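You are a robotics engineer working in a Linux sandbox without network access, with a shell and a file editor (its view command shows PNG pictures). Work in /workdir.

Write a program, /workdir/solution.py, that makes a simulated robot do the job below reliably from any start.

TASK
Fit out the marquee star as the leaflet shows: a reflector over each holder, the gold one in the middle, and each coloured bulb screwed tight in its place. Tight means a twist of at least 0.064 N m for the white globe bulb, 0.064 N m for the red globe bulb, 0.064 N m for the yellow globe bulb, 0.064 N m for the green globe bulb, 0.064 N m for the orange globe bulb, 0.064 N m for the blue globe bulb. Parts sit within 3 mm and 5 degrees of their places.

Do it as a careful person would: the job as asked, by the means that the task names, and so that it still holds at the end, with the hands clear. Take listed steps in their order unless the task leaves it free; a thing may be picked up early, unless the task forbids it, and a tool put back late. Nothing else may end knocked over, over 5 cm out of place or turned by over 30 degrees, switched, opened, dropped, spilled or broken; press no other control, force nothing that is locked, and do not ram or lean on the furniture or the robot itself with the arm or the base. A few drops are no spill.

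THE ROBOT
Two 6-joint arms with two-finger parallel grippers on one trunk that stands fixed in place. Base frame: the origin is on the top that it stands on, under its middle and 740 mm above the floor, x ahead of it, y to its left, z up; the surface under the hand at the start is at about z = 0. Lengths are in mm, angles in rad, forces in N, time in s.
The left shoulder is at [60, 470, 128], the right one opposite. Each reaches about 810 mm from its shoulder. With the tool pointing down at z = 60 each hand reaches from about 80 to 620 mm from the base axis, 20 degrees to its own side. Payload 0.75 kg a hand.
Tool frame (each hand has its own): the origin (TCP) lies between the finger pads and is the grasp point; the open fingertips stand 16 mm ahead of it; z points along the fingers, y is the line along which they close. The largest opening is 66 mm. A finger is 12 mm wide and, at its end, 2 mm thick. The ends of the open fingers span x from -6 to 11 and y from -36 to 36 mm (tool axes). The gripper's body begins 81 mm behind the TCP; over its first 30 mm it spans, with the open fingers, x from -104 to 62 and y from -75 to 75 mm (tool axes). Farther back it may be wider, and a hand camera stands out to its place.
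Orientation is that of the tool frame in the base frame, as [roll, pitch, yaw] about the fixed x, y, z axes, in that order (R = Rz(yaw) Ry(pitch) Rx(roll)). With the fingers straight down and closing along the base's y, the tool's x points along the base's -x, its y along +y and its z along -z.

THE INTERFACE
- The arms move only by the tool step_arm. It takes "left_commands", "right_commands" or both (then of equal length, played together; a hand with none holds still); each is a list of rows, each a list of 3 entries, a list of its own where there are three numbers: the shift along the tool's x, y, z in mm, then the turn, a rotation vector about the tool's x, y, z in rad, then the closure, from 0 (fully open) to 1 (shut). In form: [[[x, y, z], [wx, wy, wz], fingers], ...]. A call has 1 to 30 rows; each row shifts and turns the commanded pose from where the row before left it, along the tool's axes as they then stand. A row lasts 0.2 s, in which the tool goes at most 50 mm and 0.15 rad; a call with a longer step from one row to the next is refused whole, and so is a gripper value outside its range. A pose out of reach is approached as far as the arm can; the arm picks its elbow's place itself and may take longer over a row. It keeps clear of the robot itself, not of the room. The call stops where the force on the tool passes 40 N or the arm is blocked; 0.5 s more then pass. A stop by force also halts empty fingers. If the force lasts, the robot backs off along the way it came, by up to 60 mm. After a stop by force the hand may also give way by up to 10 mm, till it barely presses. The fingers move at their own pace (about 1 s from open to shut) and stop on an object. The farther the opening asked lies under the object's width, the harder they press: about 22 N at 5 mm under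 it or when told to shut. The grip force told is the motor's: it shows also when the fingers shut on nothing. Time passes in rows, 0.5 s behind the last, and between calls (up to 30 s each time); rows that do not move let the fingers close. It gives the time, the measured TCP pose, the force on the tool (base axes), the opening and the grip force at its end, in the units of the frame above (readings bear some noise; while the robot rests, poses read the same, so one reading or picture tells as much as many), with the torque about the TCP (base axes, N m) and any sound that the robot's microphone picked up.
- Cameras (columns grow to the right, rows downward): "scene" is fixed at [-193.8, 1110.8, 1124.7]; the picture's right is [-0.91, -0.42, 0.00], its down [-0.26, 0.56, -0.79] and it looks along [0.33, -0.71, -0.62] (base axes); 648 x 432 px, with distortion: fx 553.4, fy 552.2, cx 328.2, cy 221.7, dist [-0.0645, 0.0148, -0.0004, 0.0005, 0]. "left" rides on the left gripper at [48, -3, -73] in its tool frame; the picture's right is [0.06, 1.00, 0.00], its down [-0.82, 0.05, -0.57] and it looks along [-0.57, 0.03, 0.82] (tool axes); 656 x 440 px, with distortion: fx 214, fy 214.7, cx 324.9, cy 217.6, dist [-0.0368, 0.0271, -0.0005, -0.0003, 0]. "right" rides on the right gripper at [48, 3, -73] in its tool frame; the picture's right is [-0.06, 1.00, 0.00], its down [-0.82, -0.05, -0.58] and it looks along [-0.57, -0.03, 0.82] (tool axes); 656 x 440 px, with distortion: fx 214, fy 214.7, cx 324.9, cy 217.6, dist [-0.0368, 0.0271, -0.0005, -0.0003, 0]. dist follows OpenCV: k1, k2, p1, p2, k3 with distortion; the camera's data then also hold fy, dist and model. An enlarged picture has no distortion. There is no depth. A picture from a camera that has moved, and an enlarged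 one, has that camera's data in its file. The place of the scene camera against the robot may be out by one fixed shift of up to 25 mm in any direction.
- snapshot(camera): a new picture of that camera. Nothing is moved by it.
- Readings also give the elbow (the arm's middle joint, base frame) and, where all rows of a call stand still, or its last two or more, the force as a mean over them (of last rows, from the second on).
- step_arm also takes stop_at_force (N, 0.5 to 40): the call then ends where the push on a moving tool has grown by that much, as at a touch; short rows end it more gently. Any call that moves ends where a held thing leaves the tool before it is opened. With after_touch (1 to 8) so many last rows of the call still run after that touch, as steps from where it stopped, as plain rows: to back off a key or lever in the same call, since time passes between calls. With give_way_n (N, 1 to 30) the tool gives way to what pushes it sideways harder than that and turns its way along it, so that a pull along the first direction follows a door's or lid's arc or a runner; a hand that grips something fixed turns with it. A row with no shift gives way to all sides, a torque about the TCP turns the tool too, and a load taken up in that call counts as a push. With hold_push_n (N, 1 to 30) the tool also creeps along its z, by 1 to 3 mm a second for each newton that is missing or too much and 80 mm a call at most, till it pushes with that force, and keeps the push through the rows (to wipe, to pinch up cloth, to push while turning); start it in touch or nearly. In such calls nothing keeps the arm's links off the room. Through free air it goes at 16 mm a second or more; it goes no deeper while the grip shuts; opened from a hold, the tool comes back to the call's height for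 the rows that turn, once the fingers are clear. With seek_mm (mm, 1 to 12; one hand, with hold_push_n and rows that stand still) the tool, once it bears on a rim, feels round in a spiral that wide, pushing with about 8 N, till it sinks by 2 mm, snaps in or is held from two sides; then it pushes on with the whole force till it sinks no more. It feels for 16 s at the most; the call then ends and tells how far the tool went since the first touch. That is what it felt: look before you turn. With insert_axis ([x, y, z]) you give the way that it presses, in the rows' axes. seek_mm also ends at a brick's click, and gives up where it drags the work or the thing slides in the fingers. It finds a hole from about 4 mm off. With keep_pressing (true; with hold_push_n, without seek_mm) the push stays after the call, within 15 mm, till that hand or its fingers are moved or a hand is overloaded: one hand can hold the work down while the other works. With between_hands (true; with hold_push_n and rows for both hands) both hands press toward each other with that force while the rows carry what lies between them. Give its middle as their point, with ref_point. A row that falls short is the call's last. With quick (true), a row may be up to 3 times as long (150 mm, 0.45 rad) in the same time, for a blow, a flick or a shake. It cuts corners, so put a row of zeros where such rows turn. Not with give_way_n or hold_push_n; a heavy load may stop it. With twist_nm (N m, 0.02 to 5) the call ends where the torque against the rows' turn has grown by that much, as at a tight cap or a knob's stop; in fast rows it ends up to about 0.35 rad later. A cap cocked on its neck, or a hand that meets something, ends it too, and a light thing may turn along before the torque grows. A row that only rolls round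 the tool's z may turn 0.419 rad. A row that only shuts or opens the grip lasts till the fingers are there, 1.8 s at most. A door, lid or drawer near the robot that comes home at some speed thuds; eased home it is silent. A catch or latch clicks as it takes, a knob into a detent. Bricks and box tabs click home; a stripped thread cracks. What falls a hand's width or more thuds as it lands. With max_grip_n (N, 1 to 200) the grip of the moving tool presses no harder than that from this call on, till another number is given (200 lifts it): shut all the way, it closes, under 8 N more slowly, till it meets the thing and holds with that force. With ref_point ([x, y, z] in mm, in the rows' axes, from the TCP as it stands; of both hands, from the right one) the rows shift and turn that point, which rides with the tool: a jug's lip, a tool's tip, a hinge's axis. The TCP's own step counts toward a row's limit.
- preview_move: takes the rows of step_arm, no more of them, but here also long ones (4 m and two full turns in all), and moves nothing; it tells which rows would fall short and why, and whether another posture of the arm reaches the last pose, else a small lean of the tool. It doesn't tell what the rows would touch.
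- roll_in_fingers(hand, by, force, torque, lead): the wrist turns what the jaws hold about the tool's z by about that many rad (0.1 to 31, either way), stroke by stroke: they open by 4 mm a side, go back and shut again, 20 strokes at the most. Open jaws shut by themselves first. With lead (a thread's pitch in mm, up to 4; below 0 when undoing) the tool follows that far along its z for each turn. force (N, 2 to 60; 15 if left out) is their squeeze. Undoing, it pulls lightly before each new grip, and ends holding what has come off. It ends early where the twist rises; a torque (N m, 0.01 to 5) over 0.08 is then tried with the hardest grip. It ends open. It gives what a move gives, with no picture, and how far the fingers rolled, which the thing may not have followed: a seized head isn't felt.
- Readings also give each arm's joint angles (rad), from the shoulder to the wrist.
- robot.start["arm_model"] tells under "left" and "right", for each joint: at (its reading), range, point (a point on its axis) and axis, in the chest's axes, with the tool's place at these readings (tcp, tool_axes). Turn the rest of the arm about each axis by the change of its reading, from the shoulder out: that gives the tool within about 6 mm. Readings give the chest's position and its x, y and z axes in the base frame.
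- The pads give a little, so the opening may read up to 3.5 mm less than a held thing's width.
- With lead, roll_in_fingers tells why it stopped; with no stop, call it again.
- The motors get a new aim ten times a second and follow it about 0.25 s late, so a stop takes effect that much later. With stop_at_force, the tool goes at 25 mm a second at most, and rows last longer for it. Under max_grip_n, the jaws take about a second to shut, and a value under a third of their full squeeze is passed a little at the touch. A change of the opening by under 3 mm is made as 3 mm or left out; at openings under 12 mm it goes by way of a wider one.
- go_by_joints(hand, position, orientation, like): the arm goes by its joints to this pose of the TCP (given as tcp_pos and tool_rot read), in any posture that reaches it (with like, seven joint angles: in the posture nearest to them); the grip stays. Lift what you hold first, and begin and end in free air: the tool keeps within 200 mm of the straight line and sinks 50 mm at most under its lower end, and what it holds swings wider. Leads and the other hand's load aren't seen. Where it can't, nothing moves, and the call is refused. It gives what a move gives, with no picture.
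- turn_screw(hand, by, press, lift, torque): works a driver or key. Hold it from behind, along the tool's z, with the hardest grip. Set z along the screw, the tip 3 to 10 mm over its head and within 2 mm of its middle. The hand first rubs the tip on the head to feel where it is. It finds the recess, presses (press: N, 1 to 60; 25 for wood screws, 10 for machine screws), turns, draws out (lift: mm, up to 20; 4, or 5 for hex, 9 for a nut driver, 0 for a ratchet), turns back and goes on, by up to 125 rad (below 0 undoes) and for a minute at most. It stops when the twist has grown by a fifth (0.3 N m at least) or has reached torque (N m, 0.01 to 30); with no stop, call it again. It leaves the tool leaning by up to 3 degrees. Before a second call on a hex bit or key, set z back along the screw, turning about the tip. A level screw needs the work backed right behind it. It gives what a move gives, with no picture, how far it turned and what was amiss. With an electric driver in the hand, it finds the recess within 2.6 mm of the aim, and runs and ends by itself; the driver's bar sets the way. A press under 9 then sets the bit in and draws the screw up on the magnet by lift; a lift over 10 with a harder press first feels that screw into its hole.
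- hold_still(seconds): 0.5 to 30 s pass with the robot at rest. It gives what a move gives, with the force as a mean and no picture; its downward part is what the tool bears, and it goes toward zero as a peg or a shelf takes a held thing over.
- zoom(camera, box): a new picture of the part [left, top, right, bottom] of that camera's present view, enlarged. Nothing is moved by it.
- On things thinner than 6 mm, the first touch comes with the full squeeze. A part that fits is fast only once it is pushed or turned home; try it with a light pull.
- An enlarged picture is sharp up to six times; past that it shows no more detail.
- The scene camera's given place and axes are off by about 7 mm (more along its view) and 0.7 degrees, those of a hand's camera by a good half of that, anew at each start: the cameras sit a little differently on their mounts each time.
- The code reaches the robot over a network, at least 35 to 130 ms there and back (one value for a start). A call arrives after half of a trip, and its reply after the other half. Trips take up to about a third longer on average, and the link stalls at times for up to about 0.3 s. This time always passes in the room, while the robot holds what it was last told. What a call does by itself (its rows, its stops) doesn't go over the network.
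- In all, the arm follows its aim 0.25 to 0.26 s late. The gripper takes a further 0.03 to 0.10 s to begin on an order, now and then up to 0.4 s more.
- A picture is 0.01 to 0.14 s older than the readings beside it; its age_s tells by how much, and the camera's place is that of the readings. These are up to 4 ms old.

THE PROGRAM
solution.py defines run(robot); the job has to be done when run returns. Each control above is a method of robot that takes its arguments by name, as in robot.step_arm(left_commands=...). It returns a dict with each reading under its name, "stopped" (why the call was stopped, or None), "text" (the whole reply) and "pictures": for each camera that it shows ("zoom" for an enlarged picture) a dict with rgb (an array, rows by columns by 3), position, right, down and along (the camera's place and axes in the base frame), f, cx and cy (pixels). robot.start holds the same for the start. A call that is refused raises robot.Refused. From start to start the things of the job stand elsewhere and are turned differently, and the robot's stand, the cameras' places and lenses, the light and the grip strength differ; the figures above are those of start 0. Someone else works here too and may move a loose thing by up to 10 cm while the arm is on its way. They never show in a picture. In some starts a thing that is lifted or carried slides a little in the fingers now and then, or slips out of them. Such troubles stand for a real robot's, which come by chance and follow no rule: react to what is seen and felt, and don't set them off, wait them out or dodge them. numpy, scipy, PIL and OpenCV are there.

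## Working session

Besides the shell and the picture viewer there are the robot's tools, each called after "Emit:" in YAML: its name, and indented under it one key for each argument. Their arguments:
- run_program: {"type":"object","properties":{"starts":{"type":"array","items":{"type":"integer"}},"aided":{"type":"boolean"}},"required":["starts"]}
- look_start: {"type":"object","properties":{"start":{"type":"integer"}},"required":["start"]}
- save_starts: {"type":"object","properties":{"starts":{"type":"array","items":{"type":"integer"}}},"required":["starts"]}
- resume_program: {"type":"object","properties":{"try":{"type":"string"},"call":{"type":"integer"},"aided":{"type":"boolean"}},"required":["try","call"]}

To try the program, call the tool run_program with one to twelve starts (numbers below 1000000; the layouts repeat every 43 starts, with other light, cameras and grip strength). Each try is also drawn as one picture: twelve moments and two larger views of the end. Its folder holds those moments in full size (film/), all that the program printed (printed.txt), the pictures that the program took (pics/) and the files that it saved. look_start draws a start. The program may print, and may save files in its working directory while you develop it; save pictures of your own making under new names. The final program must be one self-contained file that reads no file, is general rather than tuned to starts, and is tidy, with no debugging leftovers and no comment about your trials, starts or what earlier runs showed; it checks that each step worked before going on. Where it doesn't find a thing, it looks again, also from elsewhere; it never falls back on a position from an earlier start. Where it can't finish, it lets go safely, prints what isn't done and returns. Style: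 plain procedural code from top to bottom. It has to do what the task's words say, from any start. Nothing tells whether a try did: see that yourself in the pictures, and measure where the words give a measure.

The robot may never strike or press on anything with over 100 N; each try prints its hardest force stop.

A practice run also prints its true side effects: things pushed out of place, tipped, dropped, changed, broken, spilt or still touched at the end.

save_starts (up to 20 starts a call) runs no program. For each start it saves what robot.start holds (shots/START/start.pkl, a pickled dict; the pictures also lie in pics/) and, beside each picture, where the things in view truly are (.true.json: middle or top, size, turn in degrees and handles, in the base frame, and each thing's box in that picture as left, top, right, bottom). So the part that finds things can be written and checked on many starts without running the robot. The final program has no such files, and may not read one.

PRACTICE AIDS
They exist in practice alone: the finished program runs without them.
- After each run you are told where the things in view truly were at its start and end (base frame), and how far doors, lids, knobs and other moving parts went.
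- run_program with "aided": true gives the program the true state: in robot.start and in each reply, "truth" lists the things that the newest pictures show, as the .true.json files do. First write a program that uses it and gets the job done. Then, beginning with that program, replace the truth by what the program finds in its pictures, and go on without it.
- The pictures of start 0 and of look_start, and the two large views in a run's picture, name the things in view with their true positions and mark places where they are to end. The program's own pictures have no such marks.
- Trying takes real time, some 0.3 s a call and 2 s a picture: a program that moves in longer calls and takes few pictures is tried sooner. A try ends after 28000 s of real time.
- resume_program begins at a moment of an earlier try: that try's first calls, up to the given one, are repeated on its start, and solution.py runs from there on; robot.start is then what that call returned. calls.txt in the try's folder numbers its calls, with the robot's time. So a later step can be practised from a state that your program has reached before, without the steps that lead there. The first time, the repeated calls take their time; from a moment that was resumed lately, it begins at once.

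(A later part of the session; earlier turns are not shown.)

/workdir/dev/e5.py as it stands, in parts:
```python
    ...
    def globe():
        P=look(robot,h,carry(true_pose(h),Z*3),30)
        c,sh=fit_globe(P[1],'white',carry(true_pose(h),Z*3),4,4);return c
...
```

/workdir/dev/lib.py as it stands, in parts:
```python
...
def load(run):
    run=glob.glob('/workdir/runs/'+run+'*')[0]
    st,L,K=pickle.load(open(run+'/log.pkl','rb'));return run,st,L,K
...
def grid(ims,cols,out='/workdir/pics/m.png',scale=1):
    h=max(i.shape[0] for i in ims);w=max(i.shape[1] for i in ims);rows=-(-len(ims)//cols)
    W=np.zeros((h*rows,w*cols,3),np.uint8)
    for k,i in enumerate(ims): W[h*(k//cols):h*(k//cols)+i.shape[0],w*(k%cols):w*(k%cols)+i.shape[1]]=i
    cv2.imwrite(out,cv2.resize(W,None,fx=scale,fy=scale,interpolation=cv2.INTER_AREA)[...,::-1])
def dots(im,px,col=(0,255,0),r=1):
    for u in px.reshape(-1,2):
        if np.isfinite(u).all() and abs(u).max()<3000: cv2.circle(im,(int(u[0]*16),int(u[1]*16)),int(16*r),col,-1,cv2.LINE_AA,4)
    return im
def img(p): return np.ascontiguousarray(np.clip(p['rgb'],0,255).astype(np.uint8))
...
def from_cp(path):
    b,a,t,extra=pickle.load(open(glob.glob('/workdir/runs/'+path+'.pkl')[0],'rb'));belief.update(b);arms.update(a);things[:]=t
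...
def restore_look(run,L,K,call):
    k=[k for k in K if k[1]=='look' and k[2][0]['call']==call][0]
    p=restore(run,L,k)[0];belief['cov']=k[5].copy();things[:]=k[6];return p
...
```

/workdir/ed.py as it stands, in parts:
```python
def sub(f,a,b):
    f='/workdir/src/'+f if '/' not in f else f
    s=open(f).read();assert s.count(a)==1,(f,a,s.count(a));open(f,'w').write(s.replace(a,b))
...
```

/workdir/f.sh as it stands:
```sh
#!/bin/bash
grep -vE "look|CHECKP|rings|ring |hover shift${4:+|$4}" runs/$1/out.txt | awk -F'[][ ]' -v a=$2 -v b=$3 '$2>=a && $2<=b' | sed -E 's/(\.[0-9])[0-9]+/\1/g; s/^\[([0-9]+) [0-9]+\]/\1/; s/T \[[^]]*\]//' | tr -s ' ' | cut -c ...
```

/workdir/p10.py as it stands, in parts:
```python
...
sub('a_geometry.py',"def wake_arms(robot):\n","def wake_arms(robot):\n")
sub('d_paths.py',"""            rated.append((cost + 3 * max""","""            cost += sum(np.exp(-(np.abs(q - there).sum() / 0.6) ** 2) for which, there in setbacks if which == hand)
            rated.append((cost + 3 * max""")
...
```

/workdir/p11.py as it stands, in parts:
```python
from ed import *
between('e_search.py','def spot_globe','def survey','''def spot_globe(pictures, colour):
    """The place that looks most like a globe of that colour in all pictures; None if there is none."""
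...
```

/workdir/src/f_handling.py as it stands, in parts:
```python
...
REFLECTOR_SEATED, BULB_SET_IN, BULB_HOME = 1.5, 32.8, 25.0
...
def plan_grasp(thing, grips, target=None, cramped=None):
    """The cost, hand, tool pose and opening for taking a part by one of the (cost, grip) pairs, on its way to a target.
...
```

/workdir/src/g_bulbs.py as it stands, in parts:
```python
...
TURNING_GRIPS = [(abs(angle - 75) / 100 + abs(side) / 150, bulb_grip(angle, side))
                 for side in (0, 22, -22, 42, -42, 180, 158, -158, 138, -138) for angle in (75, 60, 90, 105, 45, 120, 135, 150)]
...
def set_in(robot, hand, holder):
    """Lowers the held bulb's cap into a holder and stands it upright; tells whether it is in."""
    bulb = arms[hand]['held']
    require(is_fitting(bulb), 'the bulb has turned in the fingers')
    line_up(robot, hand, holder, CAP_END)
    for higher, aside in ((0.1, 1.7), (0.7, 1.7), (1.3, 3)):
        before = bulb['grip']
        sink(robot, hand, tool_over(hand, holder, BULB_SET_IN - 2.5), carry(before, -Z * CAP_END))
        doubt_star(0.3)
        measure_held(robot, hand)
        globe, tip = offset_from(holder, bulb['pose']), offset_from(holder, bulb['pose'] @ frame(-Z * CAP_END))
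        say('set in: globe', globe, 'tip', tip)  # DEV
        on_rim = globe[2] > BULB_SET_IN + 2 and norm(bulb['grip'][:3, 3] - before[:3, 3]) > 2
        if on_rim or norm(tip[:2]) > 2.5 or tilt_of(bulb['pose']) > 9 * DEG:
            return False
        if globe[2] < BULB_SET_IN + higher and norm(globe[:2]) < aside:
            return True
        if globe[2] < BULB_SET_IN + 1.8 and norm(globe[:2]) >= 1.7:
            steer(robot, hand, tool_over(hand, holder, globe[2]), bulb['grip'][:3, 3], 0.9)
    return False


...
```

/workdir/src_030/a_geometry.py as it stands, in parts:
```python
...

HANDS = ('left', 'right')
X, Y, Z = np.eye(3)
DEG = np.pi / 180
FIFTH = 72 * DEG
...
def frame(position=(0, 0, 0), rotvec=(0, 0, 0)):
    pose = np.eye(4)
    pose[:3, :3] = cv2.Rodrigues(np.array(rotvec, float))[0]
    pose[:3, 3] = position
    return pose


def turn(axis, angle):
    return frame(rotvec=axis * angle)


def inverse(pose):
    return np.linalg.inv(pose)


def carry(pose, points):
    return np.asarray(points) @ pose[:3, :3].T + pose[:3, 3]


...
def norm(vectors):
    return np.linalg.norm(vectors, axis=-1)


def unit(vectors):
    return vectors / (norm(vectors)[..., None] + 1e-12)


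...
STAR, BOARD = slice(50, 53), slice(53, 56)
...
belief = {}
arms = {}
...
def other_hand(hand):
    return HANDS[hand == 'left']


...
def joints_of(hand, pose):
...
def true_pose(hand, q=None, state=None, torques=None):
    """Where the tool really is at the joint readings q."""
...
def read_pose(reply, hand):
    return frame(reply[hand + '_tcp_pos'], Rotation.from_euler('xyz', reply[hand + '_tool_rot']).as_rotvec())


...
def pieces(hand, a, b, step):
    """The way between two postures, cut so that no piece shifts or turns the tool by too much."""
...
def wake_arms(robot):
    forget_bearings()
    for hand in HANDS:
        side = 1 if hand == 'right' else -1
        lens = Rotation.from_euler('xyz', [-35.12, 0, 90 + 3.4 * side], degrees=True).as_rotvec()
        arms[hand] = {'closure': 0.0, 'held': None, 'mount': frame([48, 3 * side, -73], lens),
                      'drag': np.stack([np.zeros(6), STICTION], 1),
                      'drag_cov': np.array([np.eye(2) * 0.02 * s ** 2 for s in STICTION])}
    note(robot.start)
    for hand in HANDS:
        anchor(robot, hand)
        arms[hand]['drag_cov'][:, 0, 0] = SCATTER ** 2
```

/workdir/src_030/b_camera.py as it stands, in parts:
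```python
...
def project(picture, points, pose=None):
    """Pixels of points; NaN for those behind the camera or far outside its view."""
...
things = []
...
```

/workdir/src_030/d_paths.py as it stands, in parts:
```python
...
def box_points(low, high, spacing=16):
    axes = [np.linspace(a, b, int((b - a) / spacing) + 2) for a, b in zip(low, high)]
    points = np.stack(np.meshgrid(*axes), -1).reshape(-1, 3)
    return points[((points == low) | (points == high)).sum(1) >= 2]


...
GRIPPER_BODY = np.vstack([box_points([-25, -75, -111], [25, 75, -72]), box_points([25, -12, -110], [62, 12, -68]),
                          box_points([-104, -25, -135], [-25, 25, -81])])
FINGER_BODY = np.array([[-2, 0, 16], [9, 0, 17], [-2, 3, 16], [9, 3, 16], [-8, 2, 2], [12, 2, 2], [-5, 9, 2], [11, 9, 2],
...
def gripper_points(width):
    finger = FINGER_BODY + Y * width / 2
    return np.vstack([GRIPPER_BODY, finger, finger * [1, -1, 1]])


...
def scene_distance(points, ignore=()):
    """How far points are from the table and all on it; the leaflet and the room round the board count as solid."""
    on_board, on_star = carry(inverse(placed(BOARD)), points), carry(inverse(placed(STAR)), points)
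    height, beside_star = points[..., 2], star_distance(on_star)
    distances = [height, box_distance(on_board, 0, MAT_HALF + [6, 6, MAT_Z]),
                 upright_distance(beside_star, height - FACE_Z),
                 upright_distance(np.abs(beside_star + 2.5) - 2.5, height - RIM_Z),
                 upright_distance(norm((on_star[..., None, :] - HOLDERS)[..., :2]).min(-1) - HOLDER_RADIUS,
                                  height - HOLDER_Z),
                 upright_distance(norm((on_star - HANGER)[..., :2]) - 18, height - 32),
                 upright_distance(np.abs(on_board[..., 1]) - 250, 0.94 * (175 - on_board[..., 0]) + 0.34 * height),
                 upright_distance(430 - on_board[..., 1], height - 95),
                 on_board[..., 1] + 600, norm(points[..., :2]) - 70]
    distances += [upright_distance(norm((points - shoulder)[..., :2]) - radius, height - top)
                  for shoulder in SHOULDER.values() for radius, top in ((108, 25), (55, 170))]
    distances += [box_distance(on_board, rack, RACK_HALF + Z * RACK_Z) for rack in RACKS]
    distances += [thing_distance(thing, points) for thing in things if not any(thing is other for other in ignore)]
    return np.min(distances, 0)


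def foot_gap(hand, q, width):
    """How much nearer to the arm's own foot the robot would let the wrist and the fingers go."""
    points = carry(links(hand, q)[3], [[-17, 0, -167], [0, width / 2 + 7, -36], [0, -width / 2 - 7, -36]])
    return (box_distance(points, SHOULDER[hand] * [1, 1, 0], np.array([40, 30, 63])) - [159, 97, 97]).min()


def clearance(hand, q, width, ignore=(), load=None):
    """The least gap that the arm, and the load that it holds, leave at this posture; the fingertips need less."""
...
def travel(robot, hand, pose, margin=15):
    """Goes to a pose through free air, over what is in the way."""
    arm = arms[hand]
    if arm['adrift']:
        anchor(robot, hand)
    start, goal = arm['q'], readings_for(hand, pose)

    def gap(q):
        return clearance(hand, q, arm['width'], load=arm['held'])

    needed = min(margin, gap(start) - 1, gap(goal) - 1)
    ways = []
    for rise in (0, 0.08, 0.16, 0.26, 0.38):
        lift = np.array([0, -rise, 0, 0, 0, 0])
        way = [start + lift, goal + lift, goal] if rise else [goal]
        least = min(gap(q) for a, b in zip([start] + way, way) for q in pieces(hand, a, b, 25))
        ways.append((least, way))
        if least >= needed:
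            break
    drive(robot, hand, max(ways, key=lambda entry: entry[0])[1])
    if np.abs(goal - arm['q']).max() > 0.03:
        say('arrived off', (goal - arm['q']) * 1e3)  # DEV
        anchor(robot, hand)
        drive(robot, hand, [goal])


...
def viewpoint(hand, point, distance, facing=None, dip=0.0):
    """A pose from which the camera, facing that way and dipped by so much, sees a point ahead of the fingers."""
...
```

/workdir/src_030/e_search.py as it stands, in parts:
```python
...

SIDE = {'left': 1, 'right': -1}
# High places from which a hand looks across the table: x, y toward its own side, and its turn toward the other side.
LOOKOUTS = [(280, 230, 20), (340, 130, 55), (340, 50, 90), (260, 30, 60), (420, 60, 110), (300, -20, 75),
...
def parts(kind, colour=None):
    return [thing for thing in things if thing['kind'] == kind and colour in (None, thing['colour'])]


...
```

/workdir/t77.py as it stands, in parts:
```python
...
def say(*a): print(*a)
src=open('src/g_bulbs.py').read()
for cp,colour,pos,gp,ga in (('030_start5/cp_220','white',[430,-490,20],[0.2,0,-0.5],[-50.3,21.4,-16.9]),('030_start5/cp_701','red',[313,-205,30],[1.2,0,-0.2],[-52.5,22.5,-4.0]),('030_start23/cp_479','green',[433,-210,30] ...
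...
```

```bash
cd /workdir; grep -h "blocked" runs/0{2,3}*/out.txt | grep STOPPED | cut -c1-140 | tail -20; grep -l "blocked" runs/0{2,3}*/out.txt; cat > t78.py <<'E'
exec(open('dev/lib.py').read())
run,st,L,K=load('031_start4')
from_cp('031_start4/cp_936')
for i in (954,956,957,958,959):
    n,kw,r,aim=L[i];h='right'
    q=joints_of(h,read_pose(r,h));T=true_pose(h,q)
    P=carry(T,gripper_points(37))
    print(i,n,q,r.get('right_joint angles'),r.get('right_elbow'),'min y',P[P[:,1].argmin()],'minx',P[P[:,0].argmin()],'gap',clearance(h,q,37,things),'foot',foot_gap(h,q,37),r['right_ft_force'],r['right_torque'])
print(L[957][2]['text'][:900]);print(np.array([np.r_[a,b] for a,b,c in L[957][1]['right_commands']]))
print(belief['mean'][BOARD])
E
python3 t78.py; ls runs/031_start4/film
```

```text
[92 128] STOPPED step_arm stopped in row 7 (right hand): the arm was blocked (hand on something outside); the commanded pose is now the meas
[108 150] STOPPED step_arm stopped in row 7 (right hand): the arm was blocked (hand on something outside); the commanded pose is now the mea
[122 171] STOPPED step_arm stopped in row 7 (right hand): the arm was blocked (hand on something outside); the commanded pose is now the mea
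[154 215] STOPPED step_arm stopped in row 7 (right hand): the arm was blocked (hand on something outside); the commanded pose is now the mea
[170 237] STOPPED step_arm stopped in row 7 (right hand): the arm was blocked (hand on something outside); the commanded pose is now the mea
[184 258] STOPPED step_arm stopped in row 7 (right hand): the arm was blocked (hand on something outside); the commanded pose is now the mea
[200 281] STOPPED step_arm stopped in row 7 (right hand): the arm was blocked (hand on something outside); the commanded pose is now the mea
[214 302] STOPPED step_arm stopped in row 7 (right hand): the arm was blocked (hand on something outside); the commanded pose is now the mea
[230 325] STOPPED step_arm stopped in row 7 (right hand): the arm was blocked (hand on something outside); the commanded pose is now the mea
[244 345] STOPPED step_arm stopped in row 7 (right hand): the arm was blocked (hand on something outside); the commanded pose is now the mea
[260 368] STOPPED step_arm stopped in row 7 (right hand): the arm was blocked (hand on something outside); the commanded pose is now the mea
[274 388] STOPPED step_arm stopped in row 7 (right hand): the arm was blocked (hand on something outside); the commanded pose is now the mea
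[290 411] STOPPED step_arm stopped in row 7 (right hand): the arm was blocked (hand on something outside); the commanded pose is now the mea
[304 432] STOPPED step_arm stopped in row 7 (right hand): the arm was blocked (hand on something outside); the commanded pose is now the mea
[318 453] STOPPED step_arm stopped in row 7 (right hand): the arm was blocked (hand on something outside); the commanded pose is now the mea
[334 475] STOPPED step_arm stopped in row 7 (right hand): the arm was blocked (hand on something outside); the commanded pose is now the mea
[348 496] STOPPED step_arm stopped in row 7 (right hand): the arm was blocked (hand on something outside); the commanded pose is now the mea
[364 518] STOPPED step_arm stopped in row 7 (right hand): the arm was blocked (hand on something outside); the commanded pose is now the mea
[378 538] STOPPED step_arm stopped in row 7 (right hand): the arm was blocked (hand on something outside); the commanded pose is now the mea
[958 1015] STOPPED step_arm stopped in row 12 (right hand): the arm was blocked (hand on something outside); the commanded pose is now the m
runs/022_start0/out.txt
runs/022_start23/out.txt
runs/024_start6/out.txt
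runs/028_start13/out.txt
runs/031_start4/out.txt
954 step_arm [-0.36 -0.04  2.29  0.05  0.91  2.03] [-0.363, -0.232, 0.0, 2.484, 0.056, 0.913, 2.025] [50.0, -466.0, 433.9] min y [ 199.21 -625.69  171.59] minx [ 169.97 -585.14  172.62] gap 18.84712225581086 foot 55.79257158944321 [0.7, 1.0, -4.5] [-0.03, -0.13, -0.06]
00_0s.png
01_38s.png
02_87s.png
03_130s.png
04_190s.png
05_276s.png
06_387s.png
07_532s.png
08_733s.png
09_856s.png
10_1008s.png
11_1149s.pngTraceback (most recent call last):
  File "/workdir/t78.py", line 6, in <module>
    q=joints_of(h,read_pose(r,h));T=true_pose(h,q)
                  ~~~~~~~~~^^^^^
  File "/workdir/src/a_geometry.py", line 172, in read_pose
    return frame(reply[hand + '_tcp_pos'], Rotation.from_euler('xyz', reply[hand + '_tool_rot']).as_rotvec())
                 ~~~~~^^^^^^^^^^^^^^^^^^^
KeyError: 'right_tcp_pos'
```

```bash
cd /workdir; sed -i 's/(954,956,957,958,959)/(954,957,958,959)/' t78.py; python3 t78.py | tail -n +2; grep -h -m3 "blocked" runs/022_start0/out.txt runs/022_start23/out.txt runs/024_start6/out.txt | grep STOPPED | cut -c1-130
```

```text
957 step_arm [-0.32 -0.39  2.26  0.05  0.99  1.53] [-0.321, -0.588, 0.0, 2.461, 0.056, 0.986, 1.529] [-51.0, -433.0, 411.0] min y [ 242.24 -632.71  205.94] minx [ 174.17 -520.97  210.61] gap 11.336875921221008 foot 76.38155717957724 [1.0, 1.2, 0.3] [-0.27, -0.17, -0.21]
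958 step_arm [-0.32 -0.39  2.26  0.06  0.99  1.52] [-0.321, -0.588, 0.0, 2.461, 0.058, 0.988, 1.52] [-51.0, -433.0, 411.0] min y [ 242.75 -632.59  205.99] minx [ 173.9  -521.32  210.6 ] gap 11.452563917715224 foot 76.14161768854956 [1.3, 1.5, 0.1] [-0.33, -0.19, -0.26]
959 step_arm [-0.32 -0.41  2.21  0.06  1.06  1.52] [-0.323, -0.607, 0.0, 2.409, 0.061, 1.061, 1.515] [-56.1, -431.0, 408.0] min y [ 243.92 -632.53  223.19] minx [ 173.96 -522.01  228.71] gap 11.492091305436816 foot 86.26187747572047 [1.7, 2.3, -3.9] [-0.11, -0.17, -0.13]
time: 1019.3
left_tcp_pos: [268.1, 343.7, 221.8]
left_tool_rot: [-3.14, 0.145, 2.635]
left_ft_force: [0.8, 0.9, -0.6]
left_torque: [-0.04, 0.02, -0.01]
left_grip_width: 51.9
left_grasp_force: 0.0
left_joint angles: [0.55, -0.478, 0.0, 2.058, -0.005, 1.419, 0.044]
left_elbow: [-13.0, 515.0, 422.0]
right_tcp_pos: [276.8, -532.5, 130.2]
right_tool_rot: [2.857, -0.04, 1.272]
right_ft_force: [1.0, 1.2, 0.3]
right_torque: [-0.27, -0.17, -0.21]
right_grip_width: 36.8
right_grasp_force: 7.4
right_joint angles: [-0.321, -0.588, 0.0, 2.461, 0.056, 0.986, 1.529]
right_elbow: [-51.0, -433.0, 411.0]
right joints allow a turn about the tool's z of: [1.571, -4.538]
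chest position: [0.1, 0.1, 128.1]
chest axes: [[1.0, 0.0, 0.0], [0.0, 1.0, 0.0], [0.0, 0.0, 1.0]]
stops so far: 1
stopped in row 12 (right hand): the arm was blocked (hand on something outside); the commanded pose is now the measured one
[[  3.5    4.73 -20.26  -0.08   0.05  -0.01]
 [  3.65   4.97 -20.97  -0.08   0.04  -0.  ]
 [  3.64   4.95 -20.96  -0.08   0.04  -0.  ]
 [  3.63   4.94 -20.94  -0.08   0.04  -0.  ]
 [ -0.66  -2.13   5.37   0.03  -0.02  -0.12]
 [  0.49  -0.52  -0.08   0.01  -0.    -0.11]
 [  0.53  -0.46  -0.09   0.01  -0.    -0.11]
 [  0.57  -0.4   -0.1    0.01  -0.    -0.11]
 [  0.6   -0.34  -0.1    0.01  -0.    -0.11]
 [  0.63  -0.27  -0.11   0.01  -0.    -0.11]
 [  0.65  -0.2   -0.12   0.01   0.    -0.11]
 [  0.66  -0.13  -0.13   0.01   0.    -0.11]
 [  0.66  -0.06  -0.14   0.01   0.    -0.11]
 [  0.66   0.    -0.15   0.01   0.    -0.11]
 [  0.65   0.07  -0.16   0.01   0.    -0.11]
 [  0.63   0.13  -0.17   0.01   0.01  -0.11]
 [  0.61   0.19  -0.18   0.01   0.01  -0.11]
 [  0.58   0.25  -0.18   0.01   0.01  -0.11]
 [  0.55   0.31  -0.19   0.01   0.01  -0.11]
 [  0.51   0.36  -0.2    0.01   0.01  -0.11]
 [  0.47   0.4   -0.21   0.     0.01  -0.11]
 [  4.12  -1.25  21.2    0.03   0.09   0.  ]
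 [  4.14  -1.25  21.2    0.03   0.09   0.  ]
 [  4.15  -1.26  21.21   0.03   0.09   0.  ]
 [  4.16  -1.26  21.21   0.03   0.09   0.  ]]
[375.62 -42.49   0.01]
[1021 1175] STOPPED step_arm stopped in row 2 (right hand): the arm was blocked (upper arm on something outside); the commanded po
[1022 1176] STOPPED step_arm stopped in row 4 (right hand): the arm was blocked (upper arm on something outside); the commanded po
[484 560] STOPPED step_arm stopped in row 5 (right hand): the arm was blocked (hand on something outside); the commanded pose is n
[25 34] STOPPED step_arm stopped in row 10 (right hand): the arm was blocked (upper arm on something outside); the commanded pose 
```

View /workdir/runs/031_start4/film/10_1008s.png

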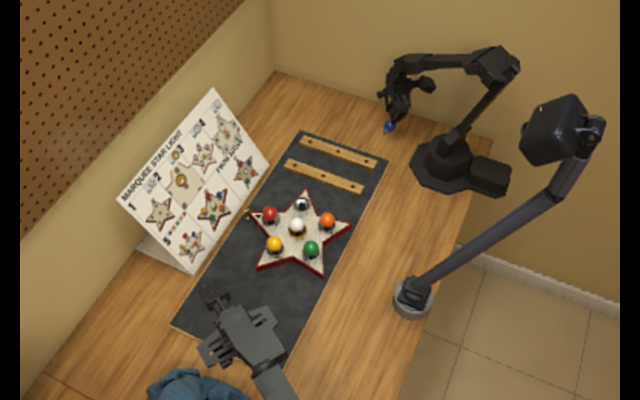

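```bash
cd /workdir; cat > t79.py <<'E'
exec(open('dev/lib.py').read())
ims=[]
for rn in ('031_start4','031_start26'):
    run,st,L,K=load(rn)
    ks=[k for k in K if k[1]=='look' and k[2][0]['hand']=='right']
    ks=[k for k in ks if k[2][0]['pose'][1,3]<-470]
    for k in (ks[0],ks[1],ks[-3]):
        p=restore_look(run,L,K,k[2][0]['call']);im=img(p)
        for y,c in ((-620,(0,255,0)),(-640,(255,0,255)),(-660,(0,255,255))):
            dots(im,project(p,np.array([[x,y,0] for x in range(0,700,12)])),c,1.2)
        cv2.putText(im,rn+' %d'%p['call'],(5,25),0,.8,(0,255,0),2);ims.append(im)
grid(ims,2,scale=1)
E
python3 t79.py
```

```text
(no output)
```

View /workdir/pics/m.png

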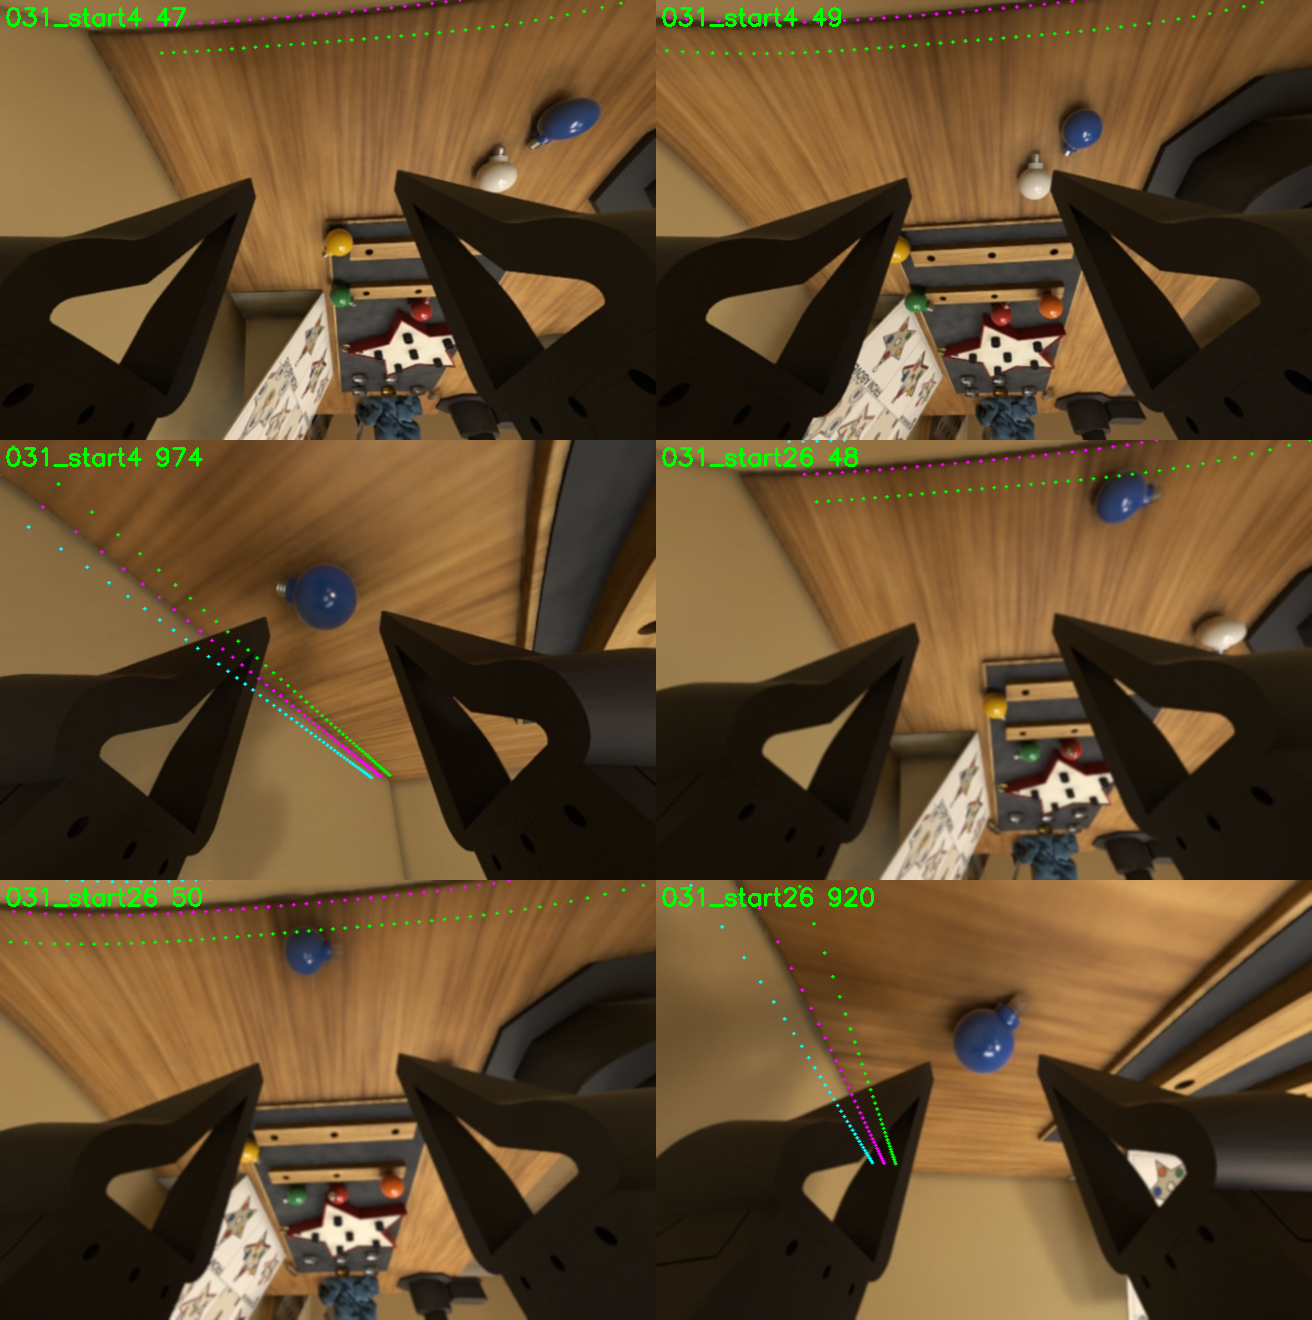

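```bash
cd /workdir; cat > t80.py <<'E'
exec(open('dev/lib.py').read())
# hand pictures that show the other hand's gripper well
best=[]
for rn in ('031_start4','031_start26','031_start24'):
    run,st,L,K=load(rn)
    for k in K:
        if k[1]!='look': continue
        m=k[2][0];c=m['call'];o=other_hand(m['hand'])
        j=max(j for j in range(c+1) if o+'_tcp_pos' in L[j][2])
        belief['mean']=k[4];q=joints_of(o,read_pose(L[j][2],o));T=true_pose(o,q)
        b=carry(T,[-90,0,-110]);v=carry(inverse(m['pose']),b)
        if v[2]>0 and abs(v[0]/v[2])<1.2 and abs(v[1]/v[2])<0.8:
            best.append((abs(unit(b-m['pose'][:3,3])@T[:3,1])*v[2]/norm(v)**2*1e3,rn,c,T,norm(v)))
best.sort(key=lambda b:-b[0]);print([(round(b[0],2),b[1],b[2],round(b[4])) for b in best[:8]])
ims=[]
for s,rn,c,T,d in best[:40:7]:
    run,st,L,K=load(rn);p=restore_look(run,L,K,c)
    cpx=project(p,carry(T,[-30,0,-100]));k=4
    im=np.clip(255*(p['rgb']/255)**.5,0,255).astype(np.uint8)
    M=np.float32([[k,0,240-k*cpx[0]],[0,k,240-k*cpx[1]]]);im=cv2.warpAffine(im,M,(480,480),flags=cv2.INTER_CUBIC)
    dots(im,project(p,carry(T,gripper_points(52)))*k+M[:,2],(0,255,0),1.3);ims.append(im)
grid(ims,3)
E
python3 t80.py
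```

```text
[(np.float64(1.01), '031_start26', 515, 505), (np.float64(0.92), '031_start26', 492, 660)]
```

View /workdir/pics/m.png

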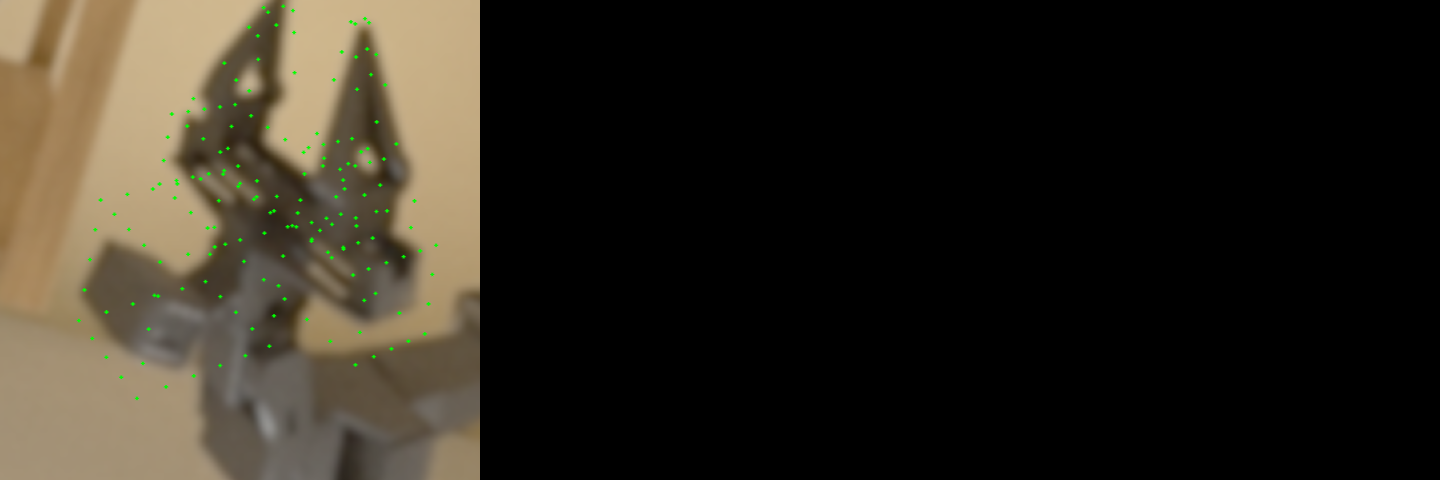

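```bash
cd /workdir; grep -A3 "twist" runs/031_start19/out.txt | grep -v "look\|stroke\|--" | cut -c1-150; python3 - <<'E'
from ed import *
sub('d_paths.py',"box_points([-104, -25, -135], [-25, 25, -81])","box_points([-110, -25, -135], [-25, 25, -81])")
sub('d_paths.py',"on_board[..., 1] + 600,","on_board[..., 1] + 597,")
sub('d_paths.py','"""Goes to a pose through free air, over what is in the way."""','"""Goes to a pose through free air, over what is in the way or round it toward the middle of the table."""')
sub('d_paths.py',"""    for rise in (0, 0.08, 0.16, 0.26, 0.38):
        lift = np.array([0, -rise, 0, 0, 0, 0])
        way""","""    for rise, inward in ((0, 0), (0.08, 0), (0.16, 0), (0.26, 0), (0.38, 0), (0.16, 0.25), (0.3, 0.5)):
        lift = np.array([-inward * SIDE[hand], -rise, 0, 0, 0, 0])
        way""")
sub('e_search.py',"SIDE = {'left': 1, 'right': -1}\n","")
sub('a_geometry.py',"HANDS = ('left', 'right')\n","HANDS = ('left', 'right')\nSIDE = {'left': 1, 'right': -1}\n")
sub('a_geometry.py',"""        side = 1 if hand == 'right' else -1
        lens = Rotation.from_euler('xyz', [-35.12, 0, 90 + 3.4 * side], degrees=True).as_rotvec()
        arms[hand] = {'closure': 0.0, 'held': None, 'mount': frame([48, 3 * side, -73], lens),""","""        lens = Rotation.from_euler('xyz', [-35.12, 0, 90 - 3.4 * SIDE[hand]], degrees=True).as_rotvec()
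        arms[hand] = {'closure': 0.0, 'held': None, 'mount': frame([48, -3 * SIDE[hand], -73], lens),""")
sub('g_bulbs.py',"if globe[2] < BULB_SET_IN + 1.8 and norm(globe[:2]) >= 1.7:","if norm(globe[:2]) > 1.5:")
E
ls runs/031_start26 | grep cp_; ./f.sh 031_start26 870 960 "refit|globe on|at part|line up|stroke|settled"
```

```text
[371 398] twist 0.50 at -0.72 [0.05 0.02 0.06 0.04 0.05 0.03 0.11 0.14 0.14 0.13 0.16 0.5 ]
[374 400] globe on [-0.   -0.34 25.59]
[481 526] twist 0.49 at -0.68 [0.04 0.01 0.05 0.08 0.1  0.12 0.14 0.13 0.12 0.15 0.15 0.49]
[484 526] globe on [-0.17  0.07 25.9 ]
[594 658] twist 0.20 at -0.60 [ 0.03 -0.    0.08  0.09  0.09  0.09  0.1   0.15  0.08  0.13  0.12  0.2 ]
[597 659] globe on [-0.39 -0.13 27.  ]
[606 669] twist 0.32 at -2.77 [0.06 0.32]
[609 670] globe on [ 0.29 -0.82 25.93]
[697 776] twist 0.34 at -0.66 [ 0.04  0.04  0.03 -0.02  0.05  0.03  0.02  0.04  0.03  0.12  0.15  0.34]
[700 778] globe on [ 0.03 -0.3  25.61]
[861 955] twist 0.45 at -0.60 [0.01 0.07 0.09 0.08 0.11 0.09 0.12 0.14 0.15 0.1  0.13 0.45]
[864 956] globe on [ 0.17 -0.1  25.07]
[995 1110] twist 0.23 at -0.66 [0.05 0.01 0.03 0.09 0.12 0.08 0.12 0.14 0.11 0.11 0.16 0.23]
[998 1111] globe on [ 0.03 -0.37 25.44]
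cp_1022.pkl
cp_120.pkl
cp_144.pkl
cp_172.pkl
cp_194.pkl
cp_228.pkl
cp_363.pkl
cp_473.pkl
cp_614.pkl
cp_733.pkl
cp_868.pkl
cp_95.pkl
872 seated 5 [-0.3 -0.3 2.0] 0.2
879 lies [ 397.7 -605.0 19.0] tilt 88 way 2 score 39
879 planned right [ 41.1 -37.0 14.8] lean 35 58.0
889 grip [ 0.8 -0.0 0.0] [ 41.6 -35.8 16.2] tilt 89.0
889 turning cost 4.0 8
893 put down tcp [ 376.4 -525.1 17.2] miss [3.3 0.2 2.5] F [-1.3 0. 4.7] w 34.9 3.0 
901 lies [ 376.9 -534.1 18.5] tilt 92 way -34 score 34
901 planned right [-55.3 0. -14.8] lean 17 58.0
910 grip [0.5 0.1 0.8] [-55.4 -0.5 -14.5] tilt 92.2
910 turning cost 1.2 0
914 put down tcp [ 377.4 -525.3 17.3] miss [2.3 0.4 2.4] F [ 0.2 -1.2 4.8] w 36.2 4.3 
922 lies [ 373.8 -529.2 20.8] tilt 63 way -40 score 62
922 planned right [-29.0 -13.5 -47.5 ] lean 32 58.0
932 grip [ 1.1 -0.2 -0.1] [-30.3 -11.6 -47.1] tilt 63.9
935 grip [ 1.5 -0.1 -1.0] [-30.1 -11.6 -47.3] tilt 1.0
938 grip [ 1.4 -0.2 -0.8] [-30.0 -11.8 -47.3] tilt 0.0
943 grip [ 1.4 -0.2 -0.8] [-29.9 -11.7 -47.4 ] tilt 0.2
946 grip [ 1.7 -0.2 -0.9] [-28.0 -11.7 -48.5] tilt 2.1
946 set in: globe [ 0.0 -0.0 31.9] tip [ 1.3 0.0 -3.8 ]
```

```bash
cd /workdir; cat > t81.py <<'E'
exec(open('dev/lib.py').read())
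import collections
from_cp('031_start26/cp_868')
b=parts('bulb','blue')[0]
for y in (-605,-615,-622):
  for way in (2,60,120,180,-45,-135):
    b['pose']=frame([397.7,y,19.5],Z*way*DEG)@turn(Y,88*DEG)
    out=[]
    for w in ((TURNING_GRIPS,None),(TURNING_GRIPS,None,6),(TURNING_GRIPS,None,3)):
        c,h,t,wd=plan_grasp(b,*w);out.append('%.1f'%c)
        if h: break
    print(y,way,out,viewpoint('right',b['pose'][:3,3],70) is not None,end=' | ')
  print()
run,st,L,K=load('031_start4');from_cp('031_start4/cp_936');things[:]=[t for t in things if t['seat'] is not None]
arms['right'].update(q=joints_of('right',read_pose(L[954][2],'right')),width=37.,adrift=False)
def drive(robot,hand,way): 
    print(np.array(way),min(clearance(hand,q,37) for a,b in zip([arms[hand]['q']]+way,way) for q in pieces(hand,a,b,25)));arms[hand]['q']=way[-1]
travel(None,'right',true_pose('right',joints_of('right',read_pose(L[961][2],'right'))))
C=collections.Counter()
for rn in glob.glob('runs/03[01]*'):
    st,L,K=pickle.load(open(rn+'/log.pkl','rb'))
    for n,kw,r,a in L:
        for k,v in r.items():
            if 'sound' in k or 'heard' in k: C[str(v)[:60]]+=1
        for line in r.get('text','').split('\n'):
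            if any(w in line for w in ('sound','heard','crack','thud','click')): C[line[:90]]+=1
print(C)
E
python3 t81.py
```

```text
-605 2 ['1.6'] False | -605 60 ['0.8'] False | -605 120 ['1.0'] False | -605 180 ['1.8'] False | -605 -45 ['1.8'] False | -605 -135 ['1.8'] False | 
-615 2 ['inf', '2.6'] False | -615 60 ['1.1'] False | -615 120 ['1.1'] False | -615 180 ['inf', '2.7'] False | -615 -45 ['2.2'] False | -615 -135 ['2.2'] False | 
-622 2 ['inf', 'inf', '3.2'] False | -622 60 ['1.4'] False | -622 120 ['1.4'] False | -622 180 ['inf', 'inf', 'inf'] False | -622 -45 ['2.4'] False | -622 -135 ['2.4'] False | 
[[-0.11 -0.2   2.29  0.05  0.91  2.03]
 [ 0.1  -0.12  2.22 -0.16  1.06 -0.53]
 [-0.15  0.04  2.22 -0.16  1.06 -0.53]] 21.57033618258845
Counter()
```

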